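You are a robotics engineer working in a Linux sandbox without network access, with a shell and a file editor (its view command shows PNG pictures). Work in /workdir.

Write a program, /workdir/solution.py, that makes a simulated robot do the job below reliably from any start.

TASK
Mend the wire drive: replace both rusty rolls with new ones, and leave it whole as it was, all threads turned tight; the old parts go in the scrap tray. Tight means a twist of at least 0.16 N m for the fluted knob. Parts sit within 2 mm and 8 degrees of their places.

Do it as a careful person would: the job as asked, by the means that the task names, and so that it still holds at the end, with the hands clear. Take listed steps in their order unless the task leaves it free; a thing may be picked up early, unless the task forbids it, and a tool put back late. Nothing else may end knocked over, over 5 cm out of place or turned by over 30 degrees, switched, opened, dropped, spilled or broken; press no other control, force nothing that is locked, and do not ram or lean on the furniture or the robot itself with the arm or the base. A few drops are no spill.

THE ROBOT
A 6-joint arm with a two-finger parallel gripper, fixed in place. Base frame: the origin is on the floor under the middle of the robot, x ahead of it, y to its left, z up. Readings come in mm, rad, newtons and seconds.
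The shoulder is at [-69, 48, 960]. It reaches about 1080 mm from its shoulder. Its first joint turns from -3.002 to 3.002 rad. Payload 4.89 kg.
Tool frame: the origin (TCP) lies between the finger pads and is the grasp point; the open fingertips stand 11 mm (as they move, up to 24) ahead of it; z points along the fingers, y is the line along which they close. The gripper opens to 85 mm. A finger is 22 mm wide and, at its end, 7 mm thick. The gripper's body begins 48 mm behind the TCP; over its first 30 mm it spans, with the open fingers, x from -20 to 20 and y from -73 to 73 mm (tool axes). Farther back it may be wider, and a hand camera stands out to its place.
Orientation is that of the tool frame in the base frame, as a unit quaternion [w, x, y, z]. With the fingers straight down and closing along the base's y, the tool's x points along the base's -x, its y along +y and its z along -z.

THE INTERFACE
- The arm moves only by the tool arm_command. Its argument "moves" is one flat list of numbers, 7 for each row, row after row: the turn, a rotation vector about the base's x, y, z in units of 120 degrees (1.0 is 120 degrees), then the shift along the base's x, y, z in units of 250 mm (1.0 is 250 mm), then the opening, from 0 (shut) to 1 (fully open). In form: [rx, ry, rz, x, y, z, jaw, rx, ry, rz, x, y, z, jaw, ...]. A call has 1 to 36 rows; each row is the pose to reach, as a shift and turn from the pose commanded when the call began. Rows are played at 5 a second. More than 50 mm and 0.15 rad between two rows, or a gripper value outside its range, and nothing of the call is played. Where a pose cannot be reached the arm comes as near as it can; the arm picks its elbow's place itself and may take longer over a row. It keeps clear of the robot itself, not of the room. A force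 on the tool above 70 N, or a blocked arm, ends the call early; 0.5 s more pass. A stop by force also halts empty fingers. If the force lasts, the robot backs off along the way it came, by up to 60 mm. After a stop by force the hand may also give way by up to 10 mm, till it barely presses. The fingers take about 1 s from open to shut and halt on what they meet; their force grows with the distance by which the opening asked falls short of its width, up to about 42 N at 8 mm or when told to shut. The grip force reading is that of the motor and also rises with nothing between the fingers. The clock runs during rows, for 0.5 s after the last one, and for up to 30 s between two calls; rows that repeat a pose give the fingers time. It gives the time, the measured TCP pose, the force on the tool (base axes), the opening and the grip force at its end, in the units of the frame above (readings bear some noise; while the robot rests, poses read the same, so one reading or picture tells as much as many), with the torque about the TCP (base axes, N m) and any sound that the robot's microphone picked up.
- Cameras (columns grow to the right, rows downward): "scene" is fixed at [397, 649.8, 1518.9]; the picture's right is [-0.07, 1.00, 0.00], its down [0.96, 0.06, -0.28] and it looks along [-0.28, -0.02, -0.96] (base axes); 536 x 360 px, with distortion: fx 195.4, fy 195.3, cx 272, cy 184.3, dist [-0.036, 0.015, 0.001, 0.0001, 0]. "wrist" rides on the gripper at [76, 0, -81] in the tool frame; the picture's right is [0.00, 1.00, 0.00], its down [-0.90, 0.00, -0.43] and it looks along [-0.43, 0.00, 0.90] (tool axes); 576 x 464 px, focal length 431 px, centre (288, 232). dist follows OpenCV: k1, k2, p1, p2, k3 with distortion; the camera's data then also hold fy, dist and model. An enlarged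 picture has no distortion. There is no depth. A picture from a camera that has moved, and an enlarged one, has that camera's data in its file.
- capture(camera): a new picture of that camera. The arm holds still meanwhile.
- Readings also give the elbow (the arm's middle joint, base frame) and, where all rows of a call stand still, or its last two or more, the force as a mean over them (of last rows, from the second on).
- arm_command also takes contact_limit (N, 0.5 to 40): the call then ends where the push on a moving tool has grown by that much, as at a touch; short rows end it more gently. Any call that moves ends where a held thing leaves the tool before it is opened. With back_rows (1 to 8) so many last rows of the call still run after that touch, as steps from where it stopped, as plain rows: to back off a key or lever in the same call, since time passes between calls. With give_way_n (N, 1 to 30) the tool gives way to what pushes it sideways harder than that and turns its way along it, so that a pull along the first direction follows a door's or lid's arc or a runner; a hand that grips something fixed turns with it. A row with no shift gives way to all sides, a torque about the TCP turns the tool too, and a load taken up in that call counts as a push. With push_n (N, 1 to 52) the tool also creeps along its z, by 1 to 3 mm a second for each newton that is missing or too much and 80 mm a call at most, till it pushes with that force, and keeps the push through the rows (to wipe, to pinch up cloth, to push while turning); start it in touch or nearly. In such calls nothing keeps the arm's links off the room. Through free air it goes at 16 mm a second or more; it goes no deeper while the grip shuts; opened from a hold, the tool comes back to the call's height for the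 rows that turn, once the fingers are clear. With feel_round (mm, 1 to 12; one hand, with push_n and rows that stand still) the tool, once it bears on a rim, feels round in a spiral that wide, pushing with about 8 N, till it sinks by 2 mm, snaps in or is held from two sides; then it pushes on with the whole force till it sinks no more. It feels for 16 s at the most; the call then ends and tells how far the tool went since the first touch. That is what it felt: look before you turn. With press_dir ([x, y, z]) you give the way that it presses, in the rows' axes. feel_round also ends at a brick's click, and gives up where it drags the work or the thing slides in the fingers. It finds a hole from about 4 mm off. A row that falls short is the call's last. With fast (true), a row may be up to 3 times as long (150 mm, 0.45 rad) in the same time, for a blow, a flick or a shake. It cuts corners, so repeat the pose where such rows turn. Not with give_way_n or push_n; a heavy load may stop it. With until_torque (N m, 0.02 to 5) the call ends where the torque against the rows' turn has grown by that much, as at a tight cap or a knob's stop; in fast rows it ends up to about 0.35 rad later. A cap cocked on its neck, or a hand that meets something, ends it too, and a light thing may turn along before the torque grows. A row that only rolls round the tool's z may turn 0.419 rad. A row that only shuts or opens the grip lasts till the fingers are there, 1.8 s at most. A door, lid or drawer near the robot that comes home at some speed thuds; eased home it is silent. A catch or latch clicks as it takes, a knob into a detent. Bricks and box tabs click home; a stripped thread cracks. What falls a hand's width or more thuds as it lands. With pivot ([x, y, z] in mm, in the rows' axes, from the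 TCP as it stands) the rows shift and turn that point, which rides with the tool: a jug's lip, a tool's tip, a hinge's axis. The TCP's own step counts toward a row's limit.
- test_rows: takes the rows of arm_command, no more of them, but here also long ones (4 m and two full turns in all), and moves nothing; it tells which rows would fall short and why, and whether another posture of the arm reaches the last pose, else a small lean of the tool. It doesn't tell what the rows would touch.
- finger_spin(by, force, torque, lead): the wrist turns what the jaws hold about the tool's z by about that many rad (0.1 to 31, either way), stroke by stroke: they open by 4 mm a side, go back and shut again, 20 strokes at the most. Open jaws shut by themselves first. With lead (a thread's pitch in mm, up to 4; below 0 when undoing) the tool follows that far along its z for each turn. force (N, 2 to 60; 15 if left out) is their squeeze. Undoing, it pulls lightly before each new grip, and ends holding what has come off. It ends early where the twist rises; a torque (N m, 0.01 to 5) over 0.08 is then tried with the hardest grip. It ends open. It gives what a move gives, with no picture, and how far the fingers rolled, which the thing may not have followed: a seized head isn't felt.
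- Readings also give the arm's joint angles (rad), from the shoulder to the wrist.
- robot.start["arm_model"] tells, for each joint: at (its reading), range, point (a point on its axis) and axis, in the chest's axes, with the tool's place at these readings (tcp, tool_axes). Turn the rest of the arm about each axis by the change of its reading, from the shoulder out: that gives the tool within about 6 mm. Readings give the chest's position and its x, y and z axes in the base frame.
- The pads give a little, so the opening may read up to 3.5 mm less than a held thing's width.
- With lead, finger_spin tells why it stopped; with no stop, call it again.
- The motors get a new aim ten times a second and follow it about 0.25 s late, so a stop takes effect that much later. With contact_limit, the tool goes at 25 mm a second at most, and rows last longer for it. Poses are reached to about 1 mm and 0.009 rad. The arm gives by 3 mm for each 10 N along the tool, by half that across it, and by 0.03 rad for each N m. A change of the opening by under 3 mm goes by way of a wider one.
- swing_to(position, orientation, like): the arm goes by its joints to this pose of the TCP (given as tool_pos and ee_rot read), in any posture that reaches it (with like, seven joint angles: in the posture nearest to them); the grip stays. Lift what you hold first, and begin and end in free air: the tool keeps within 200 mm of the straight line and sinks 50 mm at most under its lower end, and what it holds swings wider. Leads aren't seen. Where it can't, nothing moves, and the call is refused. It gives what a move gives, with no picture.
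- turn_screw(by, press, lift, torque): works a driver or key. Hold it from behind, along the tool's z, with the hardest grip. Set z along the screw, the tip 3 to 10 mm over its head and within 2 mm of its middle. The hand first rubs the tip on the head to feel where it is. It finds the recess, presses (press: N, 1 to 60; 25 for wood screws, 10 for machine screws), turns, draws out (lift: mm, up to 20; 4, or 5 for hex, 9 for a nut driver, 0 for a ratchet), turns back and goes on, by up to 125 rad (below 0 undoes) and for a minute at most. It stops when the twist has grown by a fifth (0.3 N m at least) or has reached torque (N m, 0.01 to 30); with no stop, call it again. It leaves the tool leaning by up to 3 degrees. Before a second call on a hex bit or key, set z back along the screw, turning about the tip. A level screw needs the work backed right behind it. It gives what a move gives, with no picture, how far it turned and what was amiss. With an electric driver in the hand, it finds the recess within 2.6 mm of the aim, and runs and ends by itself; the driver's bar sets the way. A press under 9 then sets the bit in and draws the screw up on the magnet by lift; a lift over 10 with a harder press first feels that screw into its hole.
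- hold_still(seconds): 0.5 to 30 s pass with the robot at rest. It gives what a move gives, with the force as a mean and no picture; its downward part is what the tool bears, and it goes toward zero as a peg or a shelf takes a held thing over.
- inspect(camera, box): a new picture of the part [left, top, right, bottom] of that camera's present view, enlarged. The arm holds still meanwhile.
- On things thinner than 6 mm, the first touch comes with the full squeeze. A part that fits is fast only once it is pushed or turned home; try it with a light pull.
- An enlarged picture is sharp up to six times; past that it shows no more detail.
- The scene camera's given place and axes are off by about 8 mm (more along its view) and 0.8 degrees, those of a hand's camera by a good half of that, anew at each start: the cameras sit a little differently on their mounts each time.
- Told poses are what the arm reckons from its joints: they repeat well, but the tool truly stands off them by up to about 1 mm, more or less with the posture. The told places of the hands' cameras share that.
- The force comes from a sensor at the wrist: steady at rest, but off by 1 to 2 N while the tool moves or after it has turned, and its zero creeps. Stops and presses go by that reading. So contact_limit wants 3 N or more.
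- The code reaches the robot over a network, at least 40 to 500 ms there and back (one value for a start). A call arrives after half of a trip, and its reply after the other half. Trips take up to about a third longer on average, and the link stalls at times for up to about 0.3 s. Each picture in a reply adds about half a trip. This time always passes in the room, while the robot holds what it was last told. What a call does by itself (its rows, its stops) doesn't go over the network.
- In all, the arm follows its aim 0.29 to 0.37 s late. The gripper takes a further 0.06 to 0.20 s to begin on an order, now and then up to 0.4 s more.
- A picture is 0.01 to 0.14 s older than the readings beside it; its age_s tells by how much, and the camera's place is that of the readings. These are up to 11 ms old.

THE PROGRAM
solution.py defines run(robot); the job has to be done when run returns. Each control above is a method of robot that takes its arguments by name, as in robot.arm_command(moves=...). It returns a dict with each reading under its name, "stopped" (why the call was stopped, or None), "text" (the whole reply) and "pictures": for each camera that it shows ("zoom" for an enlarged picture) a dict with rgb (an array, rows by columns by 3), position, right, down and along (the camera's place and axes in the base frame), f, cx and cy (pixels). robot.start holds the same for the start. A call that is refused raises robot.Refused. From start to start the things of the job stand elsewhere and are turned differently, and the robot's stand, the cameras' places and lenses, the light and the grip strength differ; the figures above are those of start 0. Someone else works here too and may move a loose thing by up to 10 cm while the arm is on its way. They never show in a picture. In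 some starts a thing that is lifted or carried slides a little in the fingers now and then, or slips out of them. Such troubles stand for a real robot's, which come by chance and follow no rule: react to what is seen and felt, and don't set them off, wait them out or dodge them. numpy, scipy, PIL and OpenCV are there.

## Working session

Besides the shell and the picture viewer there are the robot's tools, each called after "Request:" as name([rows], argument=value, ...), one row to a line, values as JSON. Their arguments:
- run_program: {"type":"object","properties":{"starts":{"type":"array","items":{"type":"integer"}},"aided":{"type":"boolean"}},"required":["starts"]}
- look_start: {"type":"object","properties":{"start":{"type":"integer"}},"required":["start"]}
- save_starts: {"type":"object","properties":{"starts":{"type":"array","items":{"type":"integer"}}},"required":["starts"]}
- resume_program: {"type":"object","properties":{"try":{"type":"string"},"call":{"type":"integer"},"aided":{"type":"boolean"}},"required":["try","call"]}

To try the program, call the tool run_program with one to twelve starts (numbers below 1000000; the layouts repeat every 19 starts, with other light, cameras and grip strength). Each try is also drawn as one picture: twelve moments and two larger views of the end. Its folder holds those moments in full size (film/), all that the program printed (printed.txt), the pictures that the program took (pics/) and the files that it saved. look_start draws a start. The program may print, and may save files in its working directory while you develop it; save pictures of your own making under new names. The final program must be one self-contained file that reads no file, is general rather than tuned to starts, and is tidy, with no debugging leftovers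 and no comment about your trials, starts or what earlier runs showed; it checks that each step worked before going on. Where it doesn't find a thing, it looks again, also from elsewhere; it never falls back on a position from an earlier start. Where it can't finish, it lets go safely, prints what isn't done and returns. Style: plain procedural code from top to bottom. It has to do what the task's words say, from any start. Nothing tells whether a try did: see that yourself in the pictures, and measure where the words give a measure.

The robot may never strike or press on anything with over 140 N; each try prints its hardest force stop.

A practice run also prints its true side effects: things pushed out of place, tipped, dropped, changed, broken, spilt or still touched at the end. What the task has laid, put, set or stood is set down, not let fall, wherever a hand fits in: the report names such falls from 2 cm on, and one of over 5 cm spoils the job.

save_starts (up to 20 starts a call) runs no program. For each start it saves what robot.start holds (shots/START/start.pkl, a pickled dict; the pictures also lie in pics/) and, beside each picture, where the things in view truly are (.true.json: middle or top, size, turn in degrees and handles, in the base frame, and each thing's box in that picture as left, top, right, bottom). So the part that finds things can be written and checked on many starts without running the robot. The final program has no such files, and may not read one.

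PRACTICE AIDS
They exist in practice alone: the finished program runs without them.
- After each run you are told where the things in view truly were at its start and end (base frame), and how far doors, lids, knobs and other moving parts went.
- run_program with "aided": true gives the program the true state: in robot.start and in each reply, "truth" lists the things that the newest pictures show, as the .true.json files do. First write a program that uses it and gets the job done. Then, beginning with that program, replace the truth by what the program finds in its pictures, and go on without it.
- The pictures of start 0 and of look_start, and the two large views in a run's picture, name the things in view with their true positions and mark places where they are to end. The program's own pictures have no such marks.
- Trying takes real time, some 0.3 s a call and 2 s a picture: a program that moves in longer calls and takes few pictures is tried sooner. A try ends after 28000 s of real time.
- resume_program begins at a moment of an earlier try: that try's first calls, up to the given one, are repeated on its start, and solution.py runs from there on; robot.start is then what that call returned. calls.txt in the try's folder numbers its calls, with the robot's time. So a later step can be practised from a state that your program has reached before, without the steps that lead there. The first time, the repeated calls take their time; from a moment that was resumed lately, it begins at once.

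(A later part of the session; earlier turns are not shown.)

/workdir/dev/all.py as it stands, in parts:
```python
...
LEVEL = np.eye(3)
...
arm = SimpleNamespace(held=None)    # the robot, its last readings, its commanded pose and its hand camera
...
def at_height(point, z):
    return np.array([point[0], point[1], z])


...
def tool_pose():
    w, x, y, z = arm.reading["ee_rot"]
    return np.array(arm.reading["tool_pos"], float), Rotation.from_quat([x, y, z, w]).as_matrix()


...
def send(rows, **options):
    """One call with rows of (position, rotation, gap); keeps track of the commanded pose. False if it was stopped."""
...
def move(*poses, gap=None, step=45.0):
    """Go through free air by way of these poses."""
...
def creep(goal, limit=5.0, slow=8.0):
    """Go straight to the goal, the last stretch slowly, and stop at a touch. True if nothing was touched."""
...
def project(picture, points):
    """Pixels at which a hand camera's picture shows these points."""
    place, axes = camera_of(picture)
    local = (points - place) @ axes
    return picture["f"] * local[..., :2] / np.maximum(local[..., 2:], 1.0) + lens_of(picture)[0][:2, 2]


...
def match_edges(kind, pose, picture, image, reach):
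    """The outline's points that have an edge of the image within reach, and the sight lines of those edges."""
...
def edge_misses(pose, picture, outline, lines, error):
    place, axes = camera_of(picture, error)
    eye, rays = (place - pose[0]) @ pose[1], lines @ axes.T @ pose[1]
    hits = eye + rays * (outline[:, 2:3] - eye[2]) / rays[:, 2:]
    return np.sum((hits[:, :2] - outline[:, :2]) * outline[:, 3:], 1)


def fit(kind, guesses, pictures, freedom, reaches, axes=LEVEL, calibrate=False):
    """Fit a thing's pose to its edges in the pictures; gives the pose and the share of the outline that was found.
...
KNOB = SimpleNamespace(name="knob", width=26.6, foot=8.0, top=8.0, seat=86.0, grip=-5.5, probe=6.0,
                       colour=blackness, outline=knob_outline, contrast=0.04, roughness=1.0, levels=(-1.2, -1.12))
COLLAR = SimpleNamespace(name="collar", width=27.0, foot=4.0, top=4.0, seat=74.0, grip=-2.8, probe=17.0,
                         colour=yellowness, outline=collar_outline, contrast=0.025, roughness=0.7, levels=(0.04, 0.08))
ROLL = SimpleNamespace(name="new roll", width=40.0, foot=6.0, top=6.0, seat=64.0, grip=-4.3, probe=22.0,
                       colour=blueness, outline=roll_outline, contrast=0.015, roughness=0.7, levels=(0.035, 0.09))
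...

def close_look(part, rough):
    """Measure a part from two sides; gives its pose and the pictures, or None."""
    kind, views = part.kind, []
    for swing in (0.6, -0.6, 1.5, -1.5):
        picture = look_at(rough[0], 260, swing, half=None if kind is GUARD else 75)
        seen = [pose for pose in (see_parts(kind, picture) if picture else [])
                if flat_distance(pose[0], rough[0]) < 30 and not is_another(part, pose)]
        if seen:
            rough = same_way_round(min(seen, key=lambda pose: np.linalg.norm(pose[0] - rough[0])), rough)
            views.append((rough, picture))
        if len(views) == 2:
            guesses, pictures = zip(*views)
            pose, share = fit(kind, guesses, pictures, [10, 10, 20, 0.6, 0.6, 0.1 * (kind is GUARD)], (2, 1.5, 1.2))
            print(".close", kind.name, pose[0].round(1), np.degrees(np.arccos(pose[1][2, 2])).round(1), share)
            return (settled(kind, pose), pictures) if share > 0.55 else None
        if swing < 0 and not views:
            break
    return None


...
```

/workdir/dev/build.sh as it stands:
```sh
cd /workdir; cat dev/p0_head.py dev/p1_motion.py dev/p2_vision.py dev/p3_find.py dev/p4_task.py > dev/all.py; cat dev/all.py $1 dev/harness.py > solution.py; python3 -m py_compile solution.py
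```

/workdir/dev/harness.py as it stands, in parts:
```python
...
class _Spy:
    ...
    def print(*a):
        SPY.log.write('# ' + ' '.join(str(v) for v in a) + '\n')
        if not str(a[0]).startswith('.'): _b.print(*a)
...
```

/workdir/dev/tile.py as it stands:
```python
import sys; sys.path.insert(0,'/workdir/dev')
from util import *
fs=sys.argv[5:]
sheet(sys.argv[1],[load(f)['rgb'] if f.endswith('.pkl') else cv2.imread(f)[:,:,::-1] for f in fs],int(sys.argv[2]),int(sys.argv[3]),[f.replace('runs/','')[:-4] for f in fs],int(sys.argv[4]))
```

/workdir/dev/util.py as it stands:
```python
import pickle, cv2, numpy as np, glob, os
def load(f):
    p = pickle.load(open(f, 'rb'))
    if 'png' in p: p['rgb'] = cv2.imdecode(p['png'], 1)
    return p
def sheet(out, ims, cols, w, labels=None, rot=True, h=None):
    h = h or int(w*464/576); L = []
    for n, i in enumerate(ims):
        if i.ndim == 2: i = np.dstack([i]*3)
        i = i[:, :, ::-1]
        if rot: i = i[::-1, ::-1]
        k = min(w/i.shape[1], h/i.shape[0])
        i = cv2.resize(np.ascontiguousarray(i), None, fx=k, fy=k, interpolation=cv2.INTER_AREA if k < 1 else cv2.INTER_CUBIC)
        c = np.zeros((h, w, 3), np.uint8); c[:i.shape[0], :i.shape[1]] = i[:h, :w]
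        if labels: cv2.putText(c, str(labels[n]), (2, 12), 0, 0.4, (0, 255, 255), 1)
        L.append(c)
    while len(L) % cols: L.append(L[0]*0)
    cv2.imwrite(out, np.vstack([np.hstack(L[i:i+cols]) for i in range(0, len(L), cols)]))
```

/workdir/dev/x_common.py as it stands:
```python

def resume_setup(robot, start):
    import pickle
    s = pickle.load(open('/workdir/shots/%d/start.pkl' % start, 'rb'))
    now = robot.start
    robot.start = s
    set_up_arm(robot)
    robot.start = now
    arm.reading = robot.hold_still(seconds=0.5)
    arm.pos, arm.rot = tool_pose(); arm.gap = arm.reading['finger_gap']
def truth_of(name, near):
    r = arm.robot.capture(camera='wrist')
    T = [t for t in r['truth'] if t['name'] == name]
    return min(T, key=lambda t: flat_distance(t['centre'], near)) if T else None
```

```bash
cd /workdir; cat > dev/inhand.py <<'E'
import sys; sys.path.insert(0,'/workdir/dev')
from util import *
import re
names={'guard':'roll guard','knob':'fluted knob','collar':'brass collar','new roll':'new roll','rusty roll':'rusty roll'}
for d in sys.argv[2:]:
    print('==',d); last=None
    for l in open(d+'/log.txt'):
        if l.rstrip().endswith('PIC'): last=int(l.split()[0])
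        m=re.match(r'# \.(hand|close) ([a-z ]+) \[([^\]]*)\](.*)',l)
        if m and re.search(sys.argv[1], m.group(1)+' '+m.group(2)):
            est=np.array(m.group(3).split(),float); p=pickle.load(open(d+'/v%03d.pkl'%last,'rb'))
            T=[t for t in p['truth'] or [] if t['name']==names[m.group(2)]]
            t=min(T,key=lambda t:np.linalg.norm(est-t['centre'])) if T else None
            print(last,m.group(1),m.group(2),est,'true',t and (t['centre'],t['tilt']),m.group(4))
        elif l.startswith('# .short') and re.search(sys.argv[1],l): print('    ',l.strip())
E
python3 dev/inhand.py 'collar|new roll' runs/010_start9 runs/010_start6; awk '/step fit a new/{n++} n==1' runs/010_start9/log.txt | sed 's/persist>bring>//; s/<genexpr>>send//' | tail -19 | cut -c1-190;  awk '/step put a collar/{n++} n==1' runs/010_start9/log.txt | sed 's/persist>bring>//; s/<genexpr>>send//' | cut -c1-190 | grep -v '^#' | sed -n '7,40p'
```

```text
== runs/010_start9
122 hand collar [ 687.62 -209.15  814.83] true ([688.0, -210.0, 814.0], 0)  moved [ 0.06  0.61 -0.48] [-0.  -2.8 -0. ] 0.89
126 hand collar [610.78  -6.42 859.3 ] true ([611.0, -8.0, 859.0], 3)  moved [-0.24 -0.16  0.34] [0.  0.4 0. ] 0.89
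134 hand collar [ 732.43 -163.5   814.94] true ([733.0, -164.0, 814.0], 0)  moved [ 0.16  0.8  -0.59] [ 0.  -1.9  0. ] 0.89
138 hand collar [ 586.41 -162.23  859.51] true ([587.0, -163.0, 859.0], 2)  moved [-0.3   0.29  0.15] [0.  0.2 0. ] 0.84
176 close new roll [698.5 -77.  746.7] true ([699.0, -78.0, 746.0], 0)  0.3 1.0
183 hand new roll [ 688.02 -208.41  851.01] true ([688.0, -210.0, 850.0], 0)  moved [-0.23  0.87 -0.66] [ 0.  -0.3  0. ] 1.0
     # .short new roll -3.0
196 close new roll [742.7  10.  746.5] true ([743.0, 9.0, 746.0], 0)  0.2 1.0
203 hand new roll [ 731.98 -163.66  851.09] true ([732.0, -165.0, 850.0], 0)  moved [ 0.47  0.58 -0.74] [ 0.  -0.3  0. ] 1.0
     # .short new roll 0.85
218 hand collar [ 687.47 -208.88  848.51] true ([688.0, -210.0, 848.0], 0)  moved [ 0.04  0.8  -0.36] [ 0.  -2.3  0. ] 0.91
     # .short collar 4.38
223 hand collar [ 688.09 -209.36  842.85] true ([689.0, -210.0, 842.0], 2)  moved [ 0.08 -0.1  -0.11] [0.  0.7 0. ] 0.92
     # .short collar 4.58
228 hand collar [ 688.21 -208.98  842.84] true ([688.0, -210.0, 842.0], 2)  moved [-0.3  -0.14 -0.01] [0.  0.1 0. ] 0.92
     # .short collar 5.08
233 hand collar [ 688.04 -208.49  842.08] true ([689.0, -210.0, 841.0], 2)  moved [ 0.32  0.22 -0.03] [0.  0.5 0. ] 0.94
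     # .short collar 6.01
238 hand collar [ 687.03 -210.54  842.58] true ([687.0, -212.0, 842.0], 1)  moved [ 0.02 -0.24  0.08] [ 0.  -0.3  0. ] 0.88
     # .short collar 5.84
243 hand collar [ 688.69 -210.27  841.51] true ([689.0, -211.0, 841.0], 2)  moved [-0.09  0.17  0.08] [ 0.  -0.6  0. ] 0.92
     # .short collar 0.17
258 hand collar [ 732.94 -162.98  848.44] true ([733.0, -164.0, 848.0], 0)  moved [-0.23  0.64 -0.08] [ 0.  -3.1  0. ] 0.94
     # .short collar 0.9
== runs/010_start6
122 hand collar [ 585.23 -311.89  814.87] true ([585.0, -312.0, 814.0], 0)  moved [-0.03  0.03 -0.42] [-0.  -1.5 -0. ] 0.86
126 hand collar [ 365.49 -316.26  859.28] true ([365.0, -315.0, 859.0], 1)  moved [-0.43  0.28  0.28] [-0.  -0.6 -0. ] 0.83
134 hand collar [ 584.8  -247.8   814.95] true ([585.0, -248.0, 814.0], 0)  moved [-0.37 -0.12 -0.5 ] [-0.  -2.1 -0. ] 0.88
138 hand collar [ 385.43 -200.39  858.83] true ([385.0, -200.0, 859.0], 2)  moved [-0.74  0.43  0.39] [-0.   0.2 -0. ] 0.94
176 close new roll [ 493.3 -322.4  746.7] true ([493.0, -322.0, 746.0], 0)  0.6 1.0
183 hand new roll [ 585.26 -313.13  850.72] true ([585.0, -312.0, 850.0], 0)  moved [-0.81  0.11 -0.25] [-0.  -3.2  0. ] 0.8
     # .short new roll 17.79
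188 hand new roll [ 585.26 -311.65  843.3 ] true ([585.0, -311.0, 843.0], 3)  moved [ 0.17 -0.01  0.03] [ 0.   3.1 -0. ] 1.0
     # .short new roll 0.52
200 close new roll [ 614.6 -107.2  761.5] true ([614.0, -107.0, 761.0], 8)  8.3 1.0
210 close new roll [640.9 -60.2 758.9] true ([641.0, -60.0, 758.0], 0)  0.6 1.0
217 hand new roll [ 584.8  -248.35  851.05] true ([585.0, -248.0, 850.0], 0)  moved [-0.17  0.2  -0.2 ] [-0.  -0.2  0. ] 1.0
     # .short new roll 0.7
232 hand collar [ 585.47 -312.29  848.5 ] true ([585.0, -312.0, 848.0], 0)  moved [-0.48  0.13  0.05] [ 0.  -1.4  0. ] 0.89
     # .short collar -0.37
247 hand collar [ 585.06 -247.07  848.11] true ([585.0, -247.0, 848.0], 0)  moved [0.21 0.15 0.14] [ 0.  -1.2  0. ] 0.88
     # .short collar 0.06
178 pick>take_from_bench>snap PIC
# .confirm new roll [0.33 0.17 0.  ] 1.0
179 pick>take_from_bench>creep> t341 [698.9, -76.7, 764.2] h-40 l0 F[-0.2, -0.2, -0.1] Tz-0.02 g54.5 
180 pick>take_from_bench>set_gap> t343 [698.8, -76.8, 764.2] h-40 l0 F[-0.4, -0.4, 0.2] Tz-0.03 g38.8 
181 pick>take_from_bench>move> t345 [698.9, -77.0, 786.2] h-40 l0 F[-0.1, -0.2, -1.6] Tz-0.04 g38.8 
182 seat>put_on>travel>move> t349 [688.4, -209.2, 868.2] h45 l0 F[-0.2, -1.9, -0.1] Tz-0.03 g38.8 
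183 seat>put_on>look_in_hand>snap PIC
# .hand new roll [ 688.02 -208.41  851.01] moved [-0.23  0.87 -0.66] [ 0.  -0.3  0. ] 1.0
184 seat>put_on>set_down>move> t351 [689.1, -210.0, 861.5] h46 l0 F[-0.3, -1.9, 0.3] Tz-0.05 g38.8 
185 seat>put_on>set_down>creep> t353 [688.3, -210.0, 827.1] h46 l0 F[0.0, 0.3, -1.0] Tz-0.01 g38.8 stopped in row 11: the force on the tool changed
186 seat>put_on>set_down>creep>send t354 [688.3, -210.0, 827.4] h46 l0 F[-2.0, 2.3, -1.8] Tz-0.02 g38.8 
187 seat>put_on>creep> t356 [688.5, -209.8, 822.2] h46 l0 F[-4.1, 4.2, 6.2] Tz0.0 g38.8 
# .short new roll -3.0
188 seat>put_on>release>set_gap> t358 [688.4, -209.8, 822.3] h46 l0 F[0.0, 0.3, 0.2] Tz0.04 g49.2 
189 seat>feel_top>move> t359 [688.5, -210.1, 869.6] h46 l0 F[-0.1, 0.1, -0.7] Tz0.0 g49.2 
190 seat>feel_top>move> t360 [688.5, -210.1, 869.7] h46 l0 F[0.0, 0.0, -0.6] Tz0.0 g22.0 
191 seat>feel_top>creep> t364 [688.4, -209.8, 833.9] h46 l0 F[-0.5, 0.1, 1.1] Tz0.02 g22.0 stopped in row 13: the force on the tool changed
192 seat>feel_top>move> t365 [688.0, -209.7, 868.7] h46 l0 F[0.0, 0.0, 0.7] Tz0.0 g22.5 
# .felt new roll -0.27
218 seat>put_on>look_in_hand>snap PIC
219 seat>put_on>set_down>move> t411 [689.5, -209.8, 862.9] h45 l2 F[0.5, 0.3, -1.0] Tz-0.01 g26.8 
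220 seat>put_on>set_down>creep> t414 [689.3, -208.8, 839.0] h45 l2 F[-1.0, 0.5, -0.3] Tz0.0 g26.8 stopped in row 9: the force on the tool changed 
221 seat>put_on>set_down>creep>send t415 [689.3, -208.8, 839.1] h45 l2 F[-1.3, 0.7, -0.1] Tz0.01 g26.8 
222 seat>put_on>creep> t417 [689.4, -209.1, 863.1] h45 l2 F[0.2, 0.0, -0.6] Tz-0.02 g26.8 
223 seat>put_on>look_in_hand>snap PIC
224 seat>put_on>set_down>move> t418 [689.4, -209.3, 863.2] h45 l2 F[0.6, -0.1, -0.5] Tz-0.02 g26.8 
225 seat>put_on>set_down>creep> t420 [689.0, -209.2, 839.0] h45 l2 F[-0.8, 0.0, -1.0] Tz0.03 g26.8 stopped in row 9: the force on the tool changed 
226 seat>put_on>set_down>creep>send t421 [689.1, -209.2, 839.2] h45 l2 F[-0.9, 0.0, -0.4] Tz0.02 g26.8 
227 seat>put_on>creep> t423 [689.1, -209.1, 863.1] h45 l2 F[0.5, 0.4, -0.3] Tz-0.03 g26.8 
228 seat>put_on>look_in_hand>snap PIC
229 seat>put_on>set_down>move> t425 [690.0, -208.7, 862.9] h45 l2 F[-0.2, 0.1, -0.2] Tz-0.02 g26.8 
230 seat>put_on>set_down>creep> t427 [688.9, -208.9, 838.9] h45 l2 F[-1.2, -0.7, -0.6] Tz0.03 g26.8 stopped in row 9: the force on the tool changed 
231 seat>put_on>set_down>creep>send t428 [689.4, -208.8, 839.7] h45 l2 F[0.2, -0.2, 0.2] Tz0.03 g26.8 
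232 seat>put_on>creep> t430 [689.3, -208.5, 862.3] h45 l2 F[-0.9, 0.2, -0.6] Tz-0.02 g26.8 
233 seat>put_on>look_in_hand>snap PIC
234 seat>put_on>set_down>move> t431 [688.0, -210.8, 863.2] h45 l1 F[-0.3, 0.2, -0.3] Tz-0.01 g26.8 
235 seat>put_on>set_down>creep> t434 [688.2, -210.1, 840.3] h45 l1 F[0.5, 2.4, 0.8] Tz0.01 g26.8 stopped in row 9: the force on the tool changed 
236 seat>put_on>set_down>creep>send t435 [688.1, -210.3, 840.6] h45 l1 F[0.8, 2.3, 0.9] Tz0.02 g26.8 
237 seat>put_on>creep> t437 [687.8, -210.4, 862.9] h45 l1 F[-0.1, 0.1, -0.9] Tz-0.03 g26.8 
238 seat>put_on>look_in_hand>snap PIC
239 seat>put_on>set_down>move> t438 [689.4, -209.9, 862.6] h45 l1 F[0.0, 0.0, -0.6] Tz-0.02 g26.8 
240 seat>put_on>set_down>creep> t440 [689.0, -209.1, 839.1] h45 l1 F[-1.0, 2.3, -1.3] Tz0.01 g26.8 stopped in row 9: the force on the tool changed 
241 seat>put_on>set_down>creep>send t441 [689.4, -209.5, 840.5] h45 l1 F[-1.1, 1.7, 0.1] Tz-0.01 g26.8 
242 seat>put_on>creep> t443 [689.7, -210.2, 861.9] h45 l1 F[0.2, 0.2, -0.1] Tz0.0 g26.8 
243 seat>put_on>look_in_hand>snap PIC
244 seat>put_on>set_down>move> t444 [688.7, -208.5, 863.8] h45 l2 F[0.1, 0.0, -0.1] Tz0.01 g26.8 
245 seat>put_on>set_down>creep> t447 [688.5, -208.7, 834.7] h45 l2 F[-0.3, -0.3, 0.5] Tz-0.02 g26.8 stopped in row 11: the force on the tool changed
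246 seat>put_on>set_down>creep>send t448 [688.6, -208.7, 834.9] h45 l2 F[-0.2, -0.1, 0.1] Tz-0.02 g26.8 
247 seat>put_on>release>set_gap> t450 [688.5, -208.7, 834.9] h45 l2 F[-0.4, -0.1, 0.3] Tz-0.01 g35.5 
248 seat>feel_top>move> t451 [688.3, -208.8, 866.1] h45 l2 F[-0.1, 0.1, 0.0] Tz-0.01 g35.5 
249 seat>feel_top>move> t452 [687.9, -209.9, 866.0] h45 l0 F[-0.2, 0.2, 0.2] Tz0.01 g16.8 
250 seat>feel_top>creep> t455 [687.6, -209.7, 842.2] h45 l0 F[0.1, 0.0, 0.5] Tz0.01 g16.8 stopped in row 10: the force on the tool changed
251 seat>feel_top>move> t456 [687.9, -210.0, 865.7] h45 l0 F[-0.1, 0.0, -0.4] Tz-0.01 g16.8 
```

```bash
cd /workdir; grep -n -A12 'step put the guard' runs/010_start4/log.txt | sed 's/persist>bring>//; s/<genexpr>>send//' | cut -c1-150 | tail -6; tail -22 runs/010_start4/log.txt | sed 's/persist>bring>//; s/<genexpr>>send//' | cut -c1-170 | head -14
cat dev/x_common.py > dev/e7.py; cat >> dev/e7.py <<'E'
def run(robot):
    resume_setup(robot, 9)
    gap = arm.gap; arm.gap = 0
    top, rot = arm.pos.copy(), arm.rot
    final = 834.7 if 20 < gap < 30 else 822.0 if gap > 30 else 869.4
    def show(tag):
        r = arm.reading
        print(tag, 't%.0f' % r['t'], (np.array(r['tool_pos']) - at_height(top, final)).round(1), r['contact_force'], r['finger_gap'], [l[:110] for l in r['text'].split('\n') if not l.startswith(('t:','tool_pos','ee_rot','contact_force','torque','finger_gap','grip_force','joint','elbow','chest','mean force'))])
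    for x, y in ((2, 0), (0, -2), (-3, 0), (0, 3.5)):
        start = top + rot @ [x, y, 0]
        move((start, rot), step=10)
        creep(at_height(start, final - 4), limit=4, slow=10); show('%s %s creep' % (x, y))
        send([(arm.pos, arm.rot, 0)] * 2, push_n=10, feel_round=4); arm.pos, arm.rot = tool_pose(); show('   feel')
        creep(at_height(arm.pos, top[2]), limit=20, slow=0)
        t = truth_of('brass collar' if 20 < gap < 30 else 'new roll' if gap > 30 else 'roll guard', arm.pos)
        print('   in hand', ((t['centre'] - tool_pose()[0]) @ rot).round(1), t['tilt'])
E
bash dev/build.sh dev/e7.py
```

```text
499-411 pick>take_from_bench>move> t747 [354.9, 190.2, 840.9] h90 l0 F[-0.2, 0.4, -1.1] Tz-0.02 g14.0 
500-412 close_guard>seat>put_on>travel>move> t751 [535.0, 370.5, 927.1] h90 l0 F[-0.4, 0.4, -1.0] Tz0.0 g14.0 
501-413 close_guard>seat>put_on>look_in_hand>snap PIC
502-# .hand guard [535.32 370.64 899.3 ] moved [-0.45 -0.37  0.35] [-0.  -0.3 -0.2] 0.88
503-414 close_guard>seat>put_on>set_down>move> t752 [533.9, 370.9, 921.1] h90 l0 F[-0.2, 0.1, -0.3] Tz0.0 g14.0 
504-415 close_guard>seat>put_on>set_down>creep> t756 [533.7, 370.7, 869.2] h90 l0 F[-0.5, -0.4, -3.2] Tz0.02 g14.0 heard: snap | stopped in row 17: th
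# .confirm guard [ 0.17 -0.39  0.  ] 0.99
409 pick>take_from_bench>creep> t744 [354.7, 190.1, 819.0] h90 l0 F[0.2, 0.3, 0.4] Tz0.0 g27.7 
410 pick>take_from_bench>set_gap> t745 [354.7, 190.2, 819.0] h90 l0 F[0.0, 0.3, 0.3] Tz0.0 g14.0 
411 pick>take_from_bench>move> t747 [354.9, 190.2, 840.9] h90 l0 F[-0.2, 0.4, -1.1] Tz-0.02 g14.0 
412 close_guard>seat>put_on>travel>move> t751 [535.0, 370.5, 927.1] h90 l0 F[-0.4, 0.4, -1.0] Tz0.0 g14.0 
413 close_guard>seat>put_on>look_in_hand>snap PIC
# .hand guard [535.32 370.64 899.3 ] moved [-0.45 -0.37  0.35] [-0.  -0.3 -0.2] 0.88
414 close_guard>seat>put_on>set_down>move> t752 [533.9, 370.9, 921.1] h90 l0 F[-0.2, 0.1, -0.3] Tz0.0 g14.0 
415 close_guard>seat>put_on>set_down>creep> t756 [533.7, 370.7, 869.2] h90 l0 F[-0.5, -0.4, -3.2] Tz0.02 g14.0 heard: snap | stopped in row 17: the force on the tool chan
416 close_guard>seat>put_on>set_down>creep>send t757 [533.8, 370.7, 869.2] h90 l0 F[-0.8, -0.7, -3.8] Tz0.0 g14.0 
# .short guard -0.16
417 close_guard>seat>put_on>release>set_gap> t759 [534.1, 370.6, 870.2] h90 l0 F[-0.1, 0.1, -0.4] Tz-0.01 g23.2 
418 close_guard>seat>feel_top>move> t760 [534.8, 370.4, 892.3] h90 l0 F[-0.1, -0.3, -0.7] Tz-0.03 g23.2 
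419 close_guard>seat>feel_top>move> t761 [534.8, 370.4, 892.2] h90 l0 F[-0.1, -0.4, -0.8] Tz-0.02 g2.5 
```

Request:
resume_program(try="runs/010_start9", call=217, aided=true)

```text
start 9: the program ran to its end; ended at 465 s after 21 calls; force stops 0; side effects: roll collar is still touched; picture: runs/012_start9/film.png
truly, at the start (base frame, mm): new roll middle [699.0, -78.0, 746.0], turned 32.0 degrees; new roll middle [743.0, 9.0, 746.0], turned -3.0 degrees; roll guard middle [711.0, -187.0, 824.0], turned -135.0 degrees; roll scrap top [552.0, -354.0, 744.0], turned -135.0 degrees; scrap tray middle [552.0, -354.0, 757.0], turned -135.0 degrees
truly, at the end (base frame, mm): new roll middle [688.0, -210.0, 804.0], turned 119.0 degrees; brass collar middle [587.0, -164.0, 744.0], turned -135.0 degrees; new roll middle [733.0, -164.0, 804.0], turned 12.0 degrees; brass collar middle [688.0, -210.0, 849.0], turned -149.0 degrees; fluted knob middle [535.0, -64.0, 748.0], turned -106.0 degrees; fluted knob middle [610.0, -89.0, 748.0], turned -94.0 degrees; roll guard middle [455.0, -188.0, 774.0], turned -135.0 degrees; rusty roll middle [577.0, -360.0, 750.0], turned 135.0 degrees; roll scrap top [552.0, -354.0, 744.0], turned -135.0 degrees; scrap tray middle [552.0, -354.0, 757.0], turned -135.0 degrees; green roll board middle [919.0, -57.0, 752.0], turned -135.0 degrees; leaflet middle [979.0, -430.0, 873.0], turned -132.0 degrees
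2 0 creep t415 [-1.  -1.3  6.7] [0.6, 1.2, 0.3] 26.8 ['stopped in row 11: the force on the tool changed by as much as was asked; the commanded pose now lies on the r']
   feel t423 [ 0.2  0.5 -0.5] [0.2, -0.9, 1.0] 26.5 ['the tool went since the first touch: [0.6, 0.9, -4.9]', 'stopped in row 2: it sank and bears again, or is held from two sides; the commanded pose is now the measured o']
   in hand [ 0.7  0.3 20.2] 0
0 -2 creep t430 [ 1.5 -1.   5.9] [-0.7, 0.5, 0.3] 26.5 ['stopped in row 10: the force on the tool changed by as much as was asked; the commanded pose now lies on the r']
   feel t438 [ 0.1  0.2 -0.8] [0.5, -1.0, 1.2] 26.5 ['the tool went since the first touch: [-0.5, 0.9, -5.1]', 'stopped in row 2: it sank and bears again, or is held from two sides; the commanded pose is now the measured o']
   in hand [ 0.9 -0.8 19.7] 0
-3 0 creep t444 [2.1 2.5 6.1] [0.7, -0.2, 0.4] 26.5 ['stopped in row 11: the force on the tool changed by as much as was asked; the commanded pose now lies on the r']
   feel t449 [ 0.3  0.4 -1.1] [0.4, -0.2, 1.9] 26.0 ['the tool went since the first touch: [-1.9, -2.4, -7.0]', 'stopped in row 2: it sank and bears again, or is held from two sides; the commanded pose is now the measured o']
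   in hand [ 1.1 -0.6 19.9] 1
0 3.5 creep t456 [-2.4  2.3  5.9] [0.3, 0.2, 0.9] 26.0 ['stopped in row 11: the force on the tool changed by as much as was asked; the commanded pose now lies on the r']
   feel t462 [-0.2  0.1 -0.8] [0.5, -0.2, 1.1] 26.0 ['the tool went since the first touch: [2.3, -2.1, -6.7]', 'stopped in row 2: it sank and bears again, or is held from two sides; the commanded pose is now the measured o']
   in hand [ 0.4 -0.2 20. ] 1
real 77 s, cpu 1 s
```

Request:
resume_program(try="runs/010_start9", call=182, aided=true)

```text
start 9: the program ran to its end; ended at 410 s after 21 calls; force stops 0; side effects: drive roll is still touched; picture: runs/013_start9/film.png
truly, at the start (base frame, mm): new roll middle [699.0, -78.0, 746.0], turned 32.0 degrees; new roll middle [743.0, 9.0, 746.0], turned -3.0 degrees; roll guard middle [711.0, -187.0, 824.0], turned -135.0 degrees; roll scrap top [552.0, -354.0, 744.0], turned -135.0 degrees; scrap tray middle [552.0, -354.0, 757.0], turned -135.0 degrees
truly, at the end (base frame, mm): new roll middle [688.0, -210.0, 850.0], turned 120.0 degrees; brass collar middle [587.0, -164.0, 744.0], turned -135.0 degrees; new roll middle [743.0, 9.0, 746.0], turned -3.0 degrees; brass collar middle [611.0, -7.0, 744.0], turned -135.0 degrees; fluted knob middle [535.0, -64.0, 748.0], turned -106.0 degrees; fluted knob middle [610.0, -89.0, 748.0], turned -94.0 degrees; roll guard middle [455.0, -188.0, 774.0], turned -135.0 degrees; rusty roll middle [577.0, -360.0, 750.0], turned 135.0 degrees; roll scrap top [552.0, -354.0, 744.0], turned -135.0 degrees; scrap tray middle [552.0, -354.0, 757.0], turned -135.0 degrees; green roll board middle [919.0, -57.0, 752.0], turned -135.0 degrees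; leaflet middle [979.0, -430.0, 873.0], turned -132.0 degrees
2 0 creep t354 [-1.1 -1.1 16.9] [1.1, 1.0, -0.7] 38.8 ['stopped in row 10: the force on the tool changed by as much as was asked; the commanded pose now lies on the r']
   feel t368 [-0.2  0.3 -0.4] [0.1, -0.8, 0.1] 38.8 ['the tool went since the first touch: [0.4, 1.1, -0.7]', 'stopped in row 2: it sank and bears again, or is held from two sides; the commanded pose is now the measured o']
   in hand [ 0.7 -0.8 17.8] 0
0 -2 creep t374 [ 1.8 -1.3 19.1] [0.2, -0.4, 0.3] 38.8 ['stopped in row 9: the force on the tool changed by as much as was asked; the commanded pose now lies on the ro']
   feel t380 [-0.1 -0.5 -0.4] [-0.3, -0.3, 1.0] 38.8 ['the tool went since the first touch: [-2.0, 0.7, -19.2]', 'stopped in row 2: it sank and bears again, or is held from two sides; the commanded pose is now the measured o']
   in hand [ 0.4 -0.8 17.7] 0
-3 0 creep t387 [ 1.7  2.1 18.6] [0.2, 0.4, 0.4] 38.8 ['stopped in row 9: the force on the tool changed by as much as was asked; the commanded pose now lies on the ro']
   feel t394 [-0.4  0.1 -0.5] [0.1, 0.1, 0.5] 38.8 ['the tool went since the first touch: [-2.3, -2.3, -19.0]', 'stopped in row 2: it sank and bears again, or is held from two sides; the commanded pose is now the measured o']
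   in hand [ 0.6 -0.4 17.9] 0
0 3.5 creep t401 [-2.   2.3 18.5] [0.0, 0.2, 0.3] 38.8 ['stopped in row 10: the force on the tool changed by as much as was asked; the commanded pose now lies on the r']
   feel t406 [-0.4 -0.3 -0.5] [0.4, -0.7, 0.5] 38.8 ['the tool went since the first touch: [1.7, -2.4, -19.1]', 'stopped in row 2: it sank and bears again, or is held from two sides; the commanded pose is now the measured o']
   in hand [ 0.7 -0.2 17.8] 0
real 59 s, cpu 1 s
```

```bash
cd /workdir; sed -i 's/resume_setup(robot, 9)/resume_setup(robot, 4)/' dev/e7.py; sed -i "s/        creep(at_height(arm.pos, top\[2\]), limit=20, slow=0)/        print('   ', truth_of('roll guard', arm.pos)); creep(at_height(arm.pos, top[2]), limit=20, slow=0); show('   up')/" dev/e7.py; bash dev/build.sh dev/e7.py
```

```text
(no output)
```

Request:
resume_program(try="runs/010_start4", call=412, aided=true)

```text
start 4: the program ran to its end; ended at 833 s after 25 calls; force stops 0; side effects: roll guard is still touched; picture: runs/014_start4/film.png
truly, at the start (base frame, mm): new roll middle [419.0, 481.0, 746.0], turned -6.0 degrees; new roll middle [457.0, 400.0, 746.0], turned -112.0 degrees; brass collar middle [535.0, 338.0, 814.0], turned -90.0 degrees; roll guard middle [535.0, 370.0, 824.0], turned -90.0 degrees; rusty roll middle [535.0, 338.0, 804.0], turned -90.0 degrees; roll scrap top [540.0, 140.0, 744.0], turned -90.0 degrees; scrap tray middle [540.0, 140.0, 757.0], turned -90.0 degrees; leaflet middle [859.0, 388.0, 873.0], turned -84.0 degrees
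truly, at the end (base frame, mm): new roll middle [535.0, 338.0, 804.0], turned -21.0 degrees; roll guard middle [534.0, 370.0, 884.0], turned -90.0 degrees; green roll board middle [590.0, 609.0, 752.0], turned -90.0 degrees; leaflet middle [859.0, 388.0, 873.0], turned -84.0 degrees
2 0 creep t757 [-0.9 -0.2 -0.2] [-1.7, 2.0, -1.9] 14.0 ['heard: snap', 'stopped in row 18: the force on the tool changed by as much as was asked; the commanded pose now lies on the r']
   feel t774 [-0.8 -0.7 -1.2] [-4.3, -4.5, 5.8] 14.0 ['the tool went since the first touch: [0.0, -0.4, -1.0]']
    {'name': 'roll guard', 'centre': [535.0, 370.0, 824.0], 'size': [120.0, 58.0, 68.0], 'yaw': -90.0, 'tilt': 0, 'foot_top_z': [790.0, 858.0]}
   up t778 [-0.4  0.7 55.7] [0.5, -0.2, -1.1] 14.0 ['heard: pop']
   in hand [ 0.2 -1.4 44.1] 0
0 -2 creep t783 [2.3 0.9 4.6] [0.1, -0.2, 0.4] 14.0 ['stopped in row 15: the force on the tool changed by as much as was asked; the commanded pose now lies on the r']
   feel t788 [-1.  -0.5 -1.3] [0.8, -0.5, 1.0] 14.0 ['the tool went since the first touch: [-3.4, -1.2, -5.8]', 'heard: snap', 'stopped in row 2: it sank and bears again, or is held from two sides; the commanded pose is now the measured o']
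    {'name': 'roll guard', 'centre': [535.0, 370.0, 824.0], 'size': [120.0, 58.0, 68.0], 'yaw': -90.0, 'tilt': 0, 'foot_top_z': [790.0, 858.0]}
   up t792 [-1.4 -0.3 57.7] [0.0, -0.2, -1.2] 14.0 ['heard: pop']
   in hand [ 0.2 -1.4 44.1] 0
-3 0 creep t797 [0.3 3.  7.3] [0.6, 0.6, 1.3] 14.0 ['stopped in row 15: the force on the tool changed by as much as was asked; the commanded pose now lies on the r']
   feel t814 [0.  1.9 1.8] [2.4, -3.3, 9.0] 14.0 ['the tool went since the first touch: [-0.3, -0.6, -5.3]']
    {'name': 'roll guard', 'centre': [537.0, 374.0, 828.0], 'size': [120.0, 58.0, 68.0], 'yaw': -92.0, 'tilt': 3, 'foot_top_z': [790.0, 866.0]}
   up t818 [-1.7  3.  52.9] [-0.1, -0.2, -0.4] 14.0 []
   in hand [-1.5 -1.7 43.3] 3
0 3.5 creep t822 [-4.5  0.3 18.5] [-0.7, -0.2, -0.9] 14.0 ['stopped in row 11: the force on the tool changed by as much as was asked; the commanded pose now lies on the r']
   feel t828 [-1.3 -0.1 -2.1] [1.4, -0.9, 0.2] 14.0 ['the tool went since the first touch: [3.2, -1.0, -20.0]', 'heard: snap', 'stopped in row 2: it sank and bears again, or is held from two sides; the commanded pose is now the measured o']
    {'name': 'roll guard', 'centre': [535.0, 370.0, 824.0], 'size': [120.0, 58.0, 68.0], 'yaw': -90.0, 'tilt': 0, 'foot_top_z': [790.0, 858.0]}
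   up t832 [-1.5 -0.3 57.3] [0.0, -0.3, -1.3] 14.0 ['heard: pop']
   in hand [ 0.2 -1.5 42.7] 0
real 128 s, cpu 1 s
```

```bash
cd /workdir; python3 dev/inhand.py 'knob' runs/010_start4 runs/010_start6 runs/010_start9 | cut -c1-150; python3 dev/tile.py pics/a.png 4 400 0 $(for s in 4 9; do grep -E 'look_in_hand' runs/010_start$s/log.txt | awk -v s=$s 'NR==3||NR==5||NR==9||NR==11||NR==2||NR==16+(s==9)*5{printf "runs/010_start%d/v%03d.pkl ", s, $1}'; done)
```

```text
== runs/010_start4
70 hand knob [379.27 367.57 860.49] true ([380.0, 367.0, 862.0], 0)  moved [-1.44 -0.45  1.98] [ 0.   2.4 -0. ] 1.0
114 hand knob [427.47 304.53 861.24] true ([428.0, 303.0, 864.0], 0)  moved [-1.65 -0.76  1.14] [ 0.   1.5 -0. ] 1.0
247 hand knob [534.94 340.46 850.39] true ([535.0, 339.0, 852.0], 0)  moved [-1.72 -0.48  1.26] [ 0.   2.3 -0. ] 0.98
     # .short knob -0.37
321 hand knob [534.51 404.05 849.94] true ([535.0, 402.0, 852.0], 1)  moved [-1.08 -0.24  1.61] [-0.  1.  0.] 1.0
     # .short knob -0.8
== runs/010_start6
70 hand knob [ 429.4  -269.69  861.54] true ([429.0, -268.0, 863.0], 0)  moved [-1.75  0.11  1.33] [-0.   1.5  0. ] 1.0
114 hand knob [ 473.98 -201.74  861.31] true ([474.0, -200.0, 863.0], 0)  moved [-1.68  0.06  1.76] [ 0.   2.6 -0. ] 0.97
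262 hand knob [ 585.47 -313.09  850.79] true ([585.0, -312.0, 852.0], 0)  moved [-1.44  0.11  1.66] [-0.   0.4 -0. ] 1.0
     # .short knob -0.94
371 hand knob [ 585.74 -249.17  850.95] true ([586.0, -248.0, 852.0], 0)  moved [-1.73  0.14  1.81] [ 0.   3.3 -0. ] 0.97
     # .short knob -1.09
== runs/010_start9
70 hand knob [610.93 -84.57 860.86] true ([611.0, -87.0, 862.0], 0)  moved [-1.38  0.76  2.11] [-0.   1.2  0. ] 1.0
114 hand knob [534.51 -61.24 861.46] true ([534.0, -63.0, 862.0], 0)  moved [-1.05  0.59  2.11] [ 0.  2. -0.] 0.98
276 close knob [681.  -17.7 746.5] true ([681.0, -18.0, 748.0], 0)  7.9 0.9609375
283 hand knob [ 688.79 -208.26  850.51] true ([688.0, -210.0, 852.0], 0)  moved [-1.51  0.64  1.33] [-0.  1. -0.] 1.0
     # .short knob -0.81
433 hand knob [ 733.8  -162.6   851.47] true ([734.0, -164.0, 852.0], 0)  moved [-1.26  0.63  1.18] [ 0.   1.9 -0. ] 0.98
     # .short knob -0.35
```

View /workdir/pics/a.png

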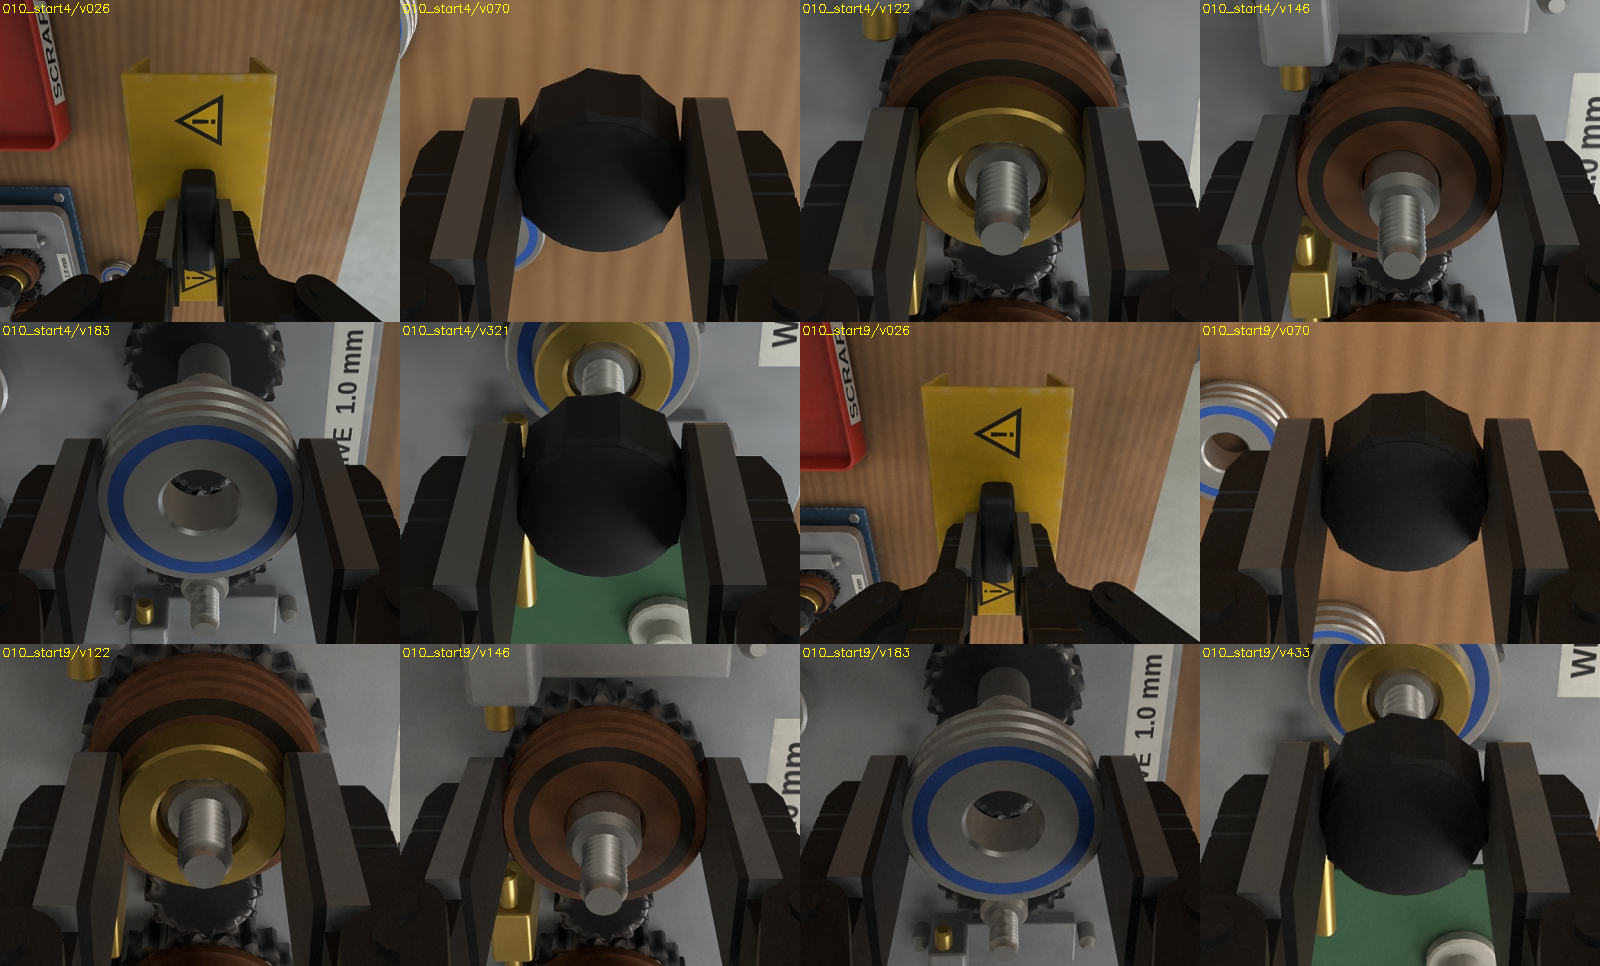

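```bash
cd /workdir; cat > dev/fitshape.py <<'E'
import sys; sys.path.insert(0,'/workdir/dev')
from util import *
import all as A
from all import *
for kind,name in ((KNOB,'fluted knob'),(COLLAR,'brass collar')):
    data=[]
    for d in sys.argv[1:]:
        P=[load(f) for f in sorted(glob.glob(d+'/v*.pkl'))]
        # offset of the told frame, from the roll fits
        off=[]
        for p in P:
            if 'look_in_hand' in p['who']:
                arm.camera_error=p['err']
                for t in p['truth']:
                    if t['name']=='new roll' and np.linalg.norm(np.array(t['centre'])-p['reading']['tool_pos'])<25:
                        pose,sh=fit(ROLL,[(np.array(t['centre']),LEVEL)],[p],[4,4,4,.1,.1,0],(3,2,1.2)); off.append(pose[0]-t['centre'])
        if not off: continue
        off=np.mean(off,0)
        for p in P:
            if not any(w in p['who'] for w in ('look_in_hand','take_from_bench>snap','close_look')): continue
            arm.camera_error=p['err']
            for t in p['truth']:
                c=np.array(t.get('centre',[0,0,0]))+off
                if t['name']==name and t['tilt']<=1 and np.abs(project(p,c)-[p['rgb'].shape[1]/2,p['rgb'].shape[0]/2]).max()<60:
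                    pose,sh=fit(kind,[(c,LEVEL)],[p],[4,4,4,.1,.1,0],(3,2,1.2))
                    if sh>0.8:
                        o,l,n=match_edges(kind,pose,p,kind.colour(p),1.2); data.append((c,p,o,l))
    def res(x):
        R=[]
        for c,p,o,l in data:
            o=o.copy(); top=o[:,2]>0
            o[:,:2]=o[:,3:]*np.where(top,x[0],x[2])[:,None]; o[:,2]=np.where(top,x[1],x[3])
            R.append(edge_misses((c,LEVEL),p,o,l,p['err']))
        return np.concatenate(R)
    s=least_squares(res,[13,4,13,-4],loss='soft_l1',f_scale=0.5); print(name,len(data),s.x.round(2),np.std(s.fun).round(2))
E
python3 dev/fitshape.py runs/010_start*
```

```text
fluted knob 20 [12.59  5.24 13.22 -7.53] 0.52
brass collar 20 [13.19  3.31 13.33 -4.67] 0.59
```

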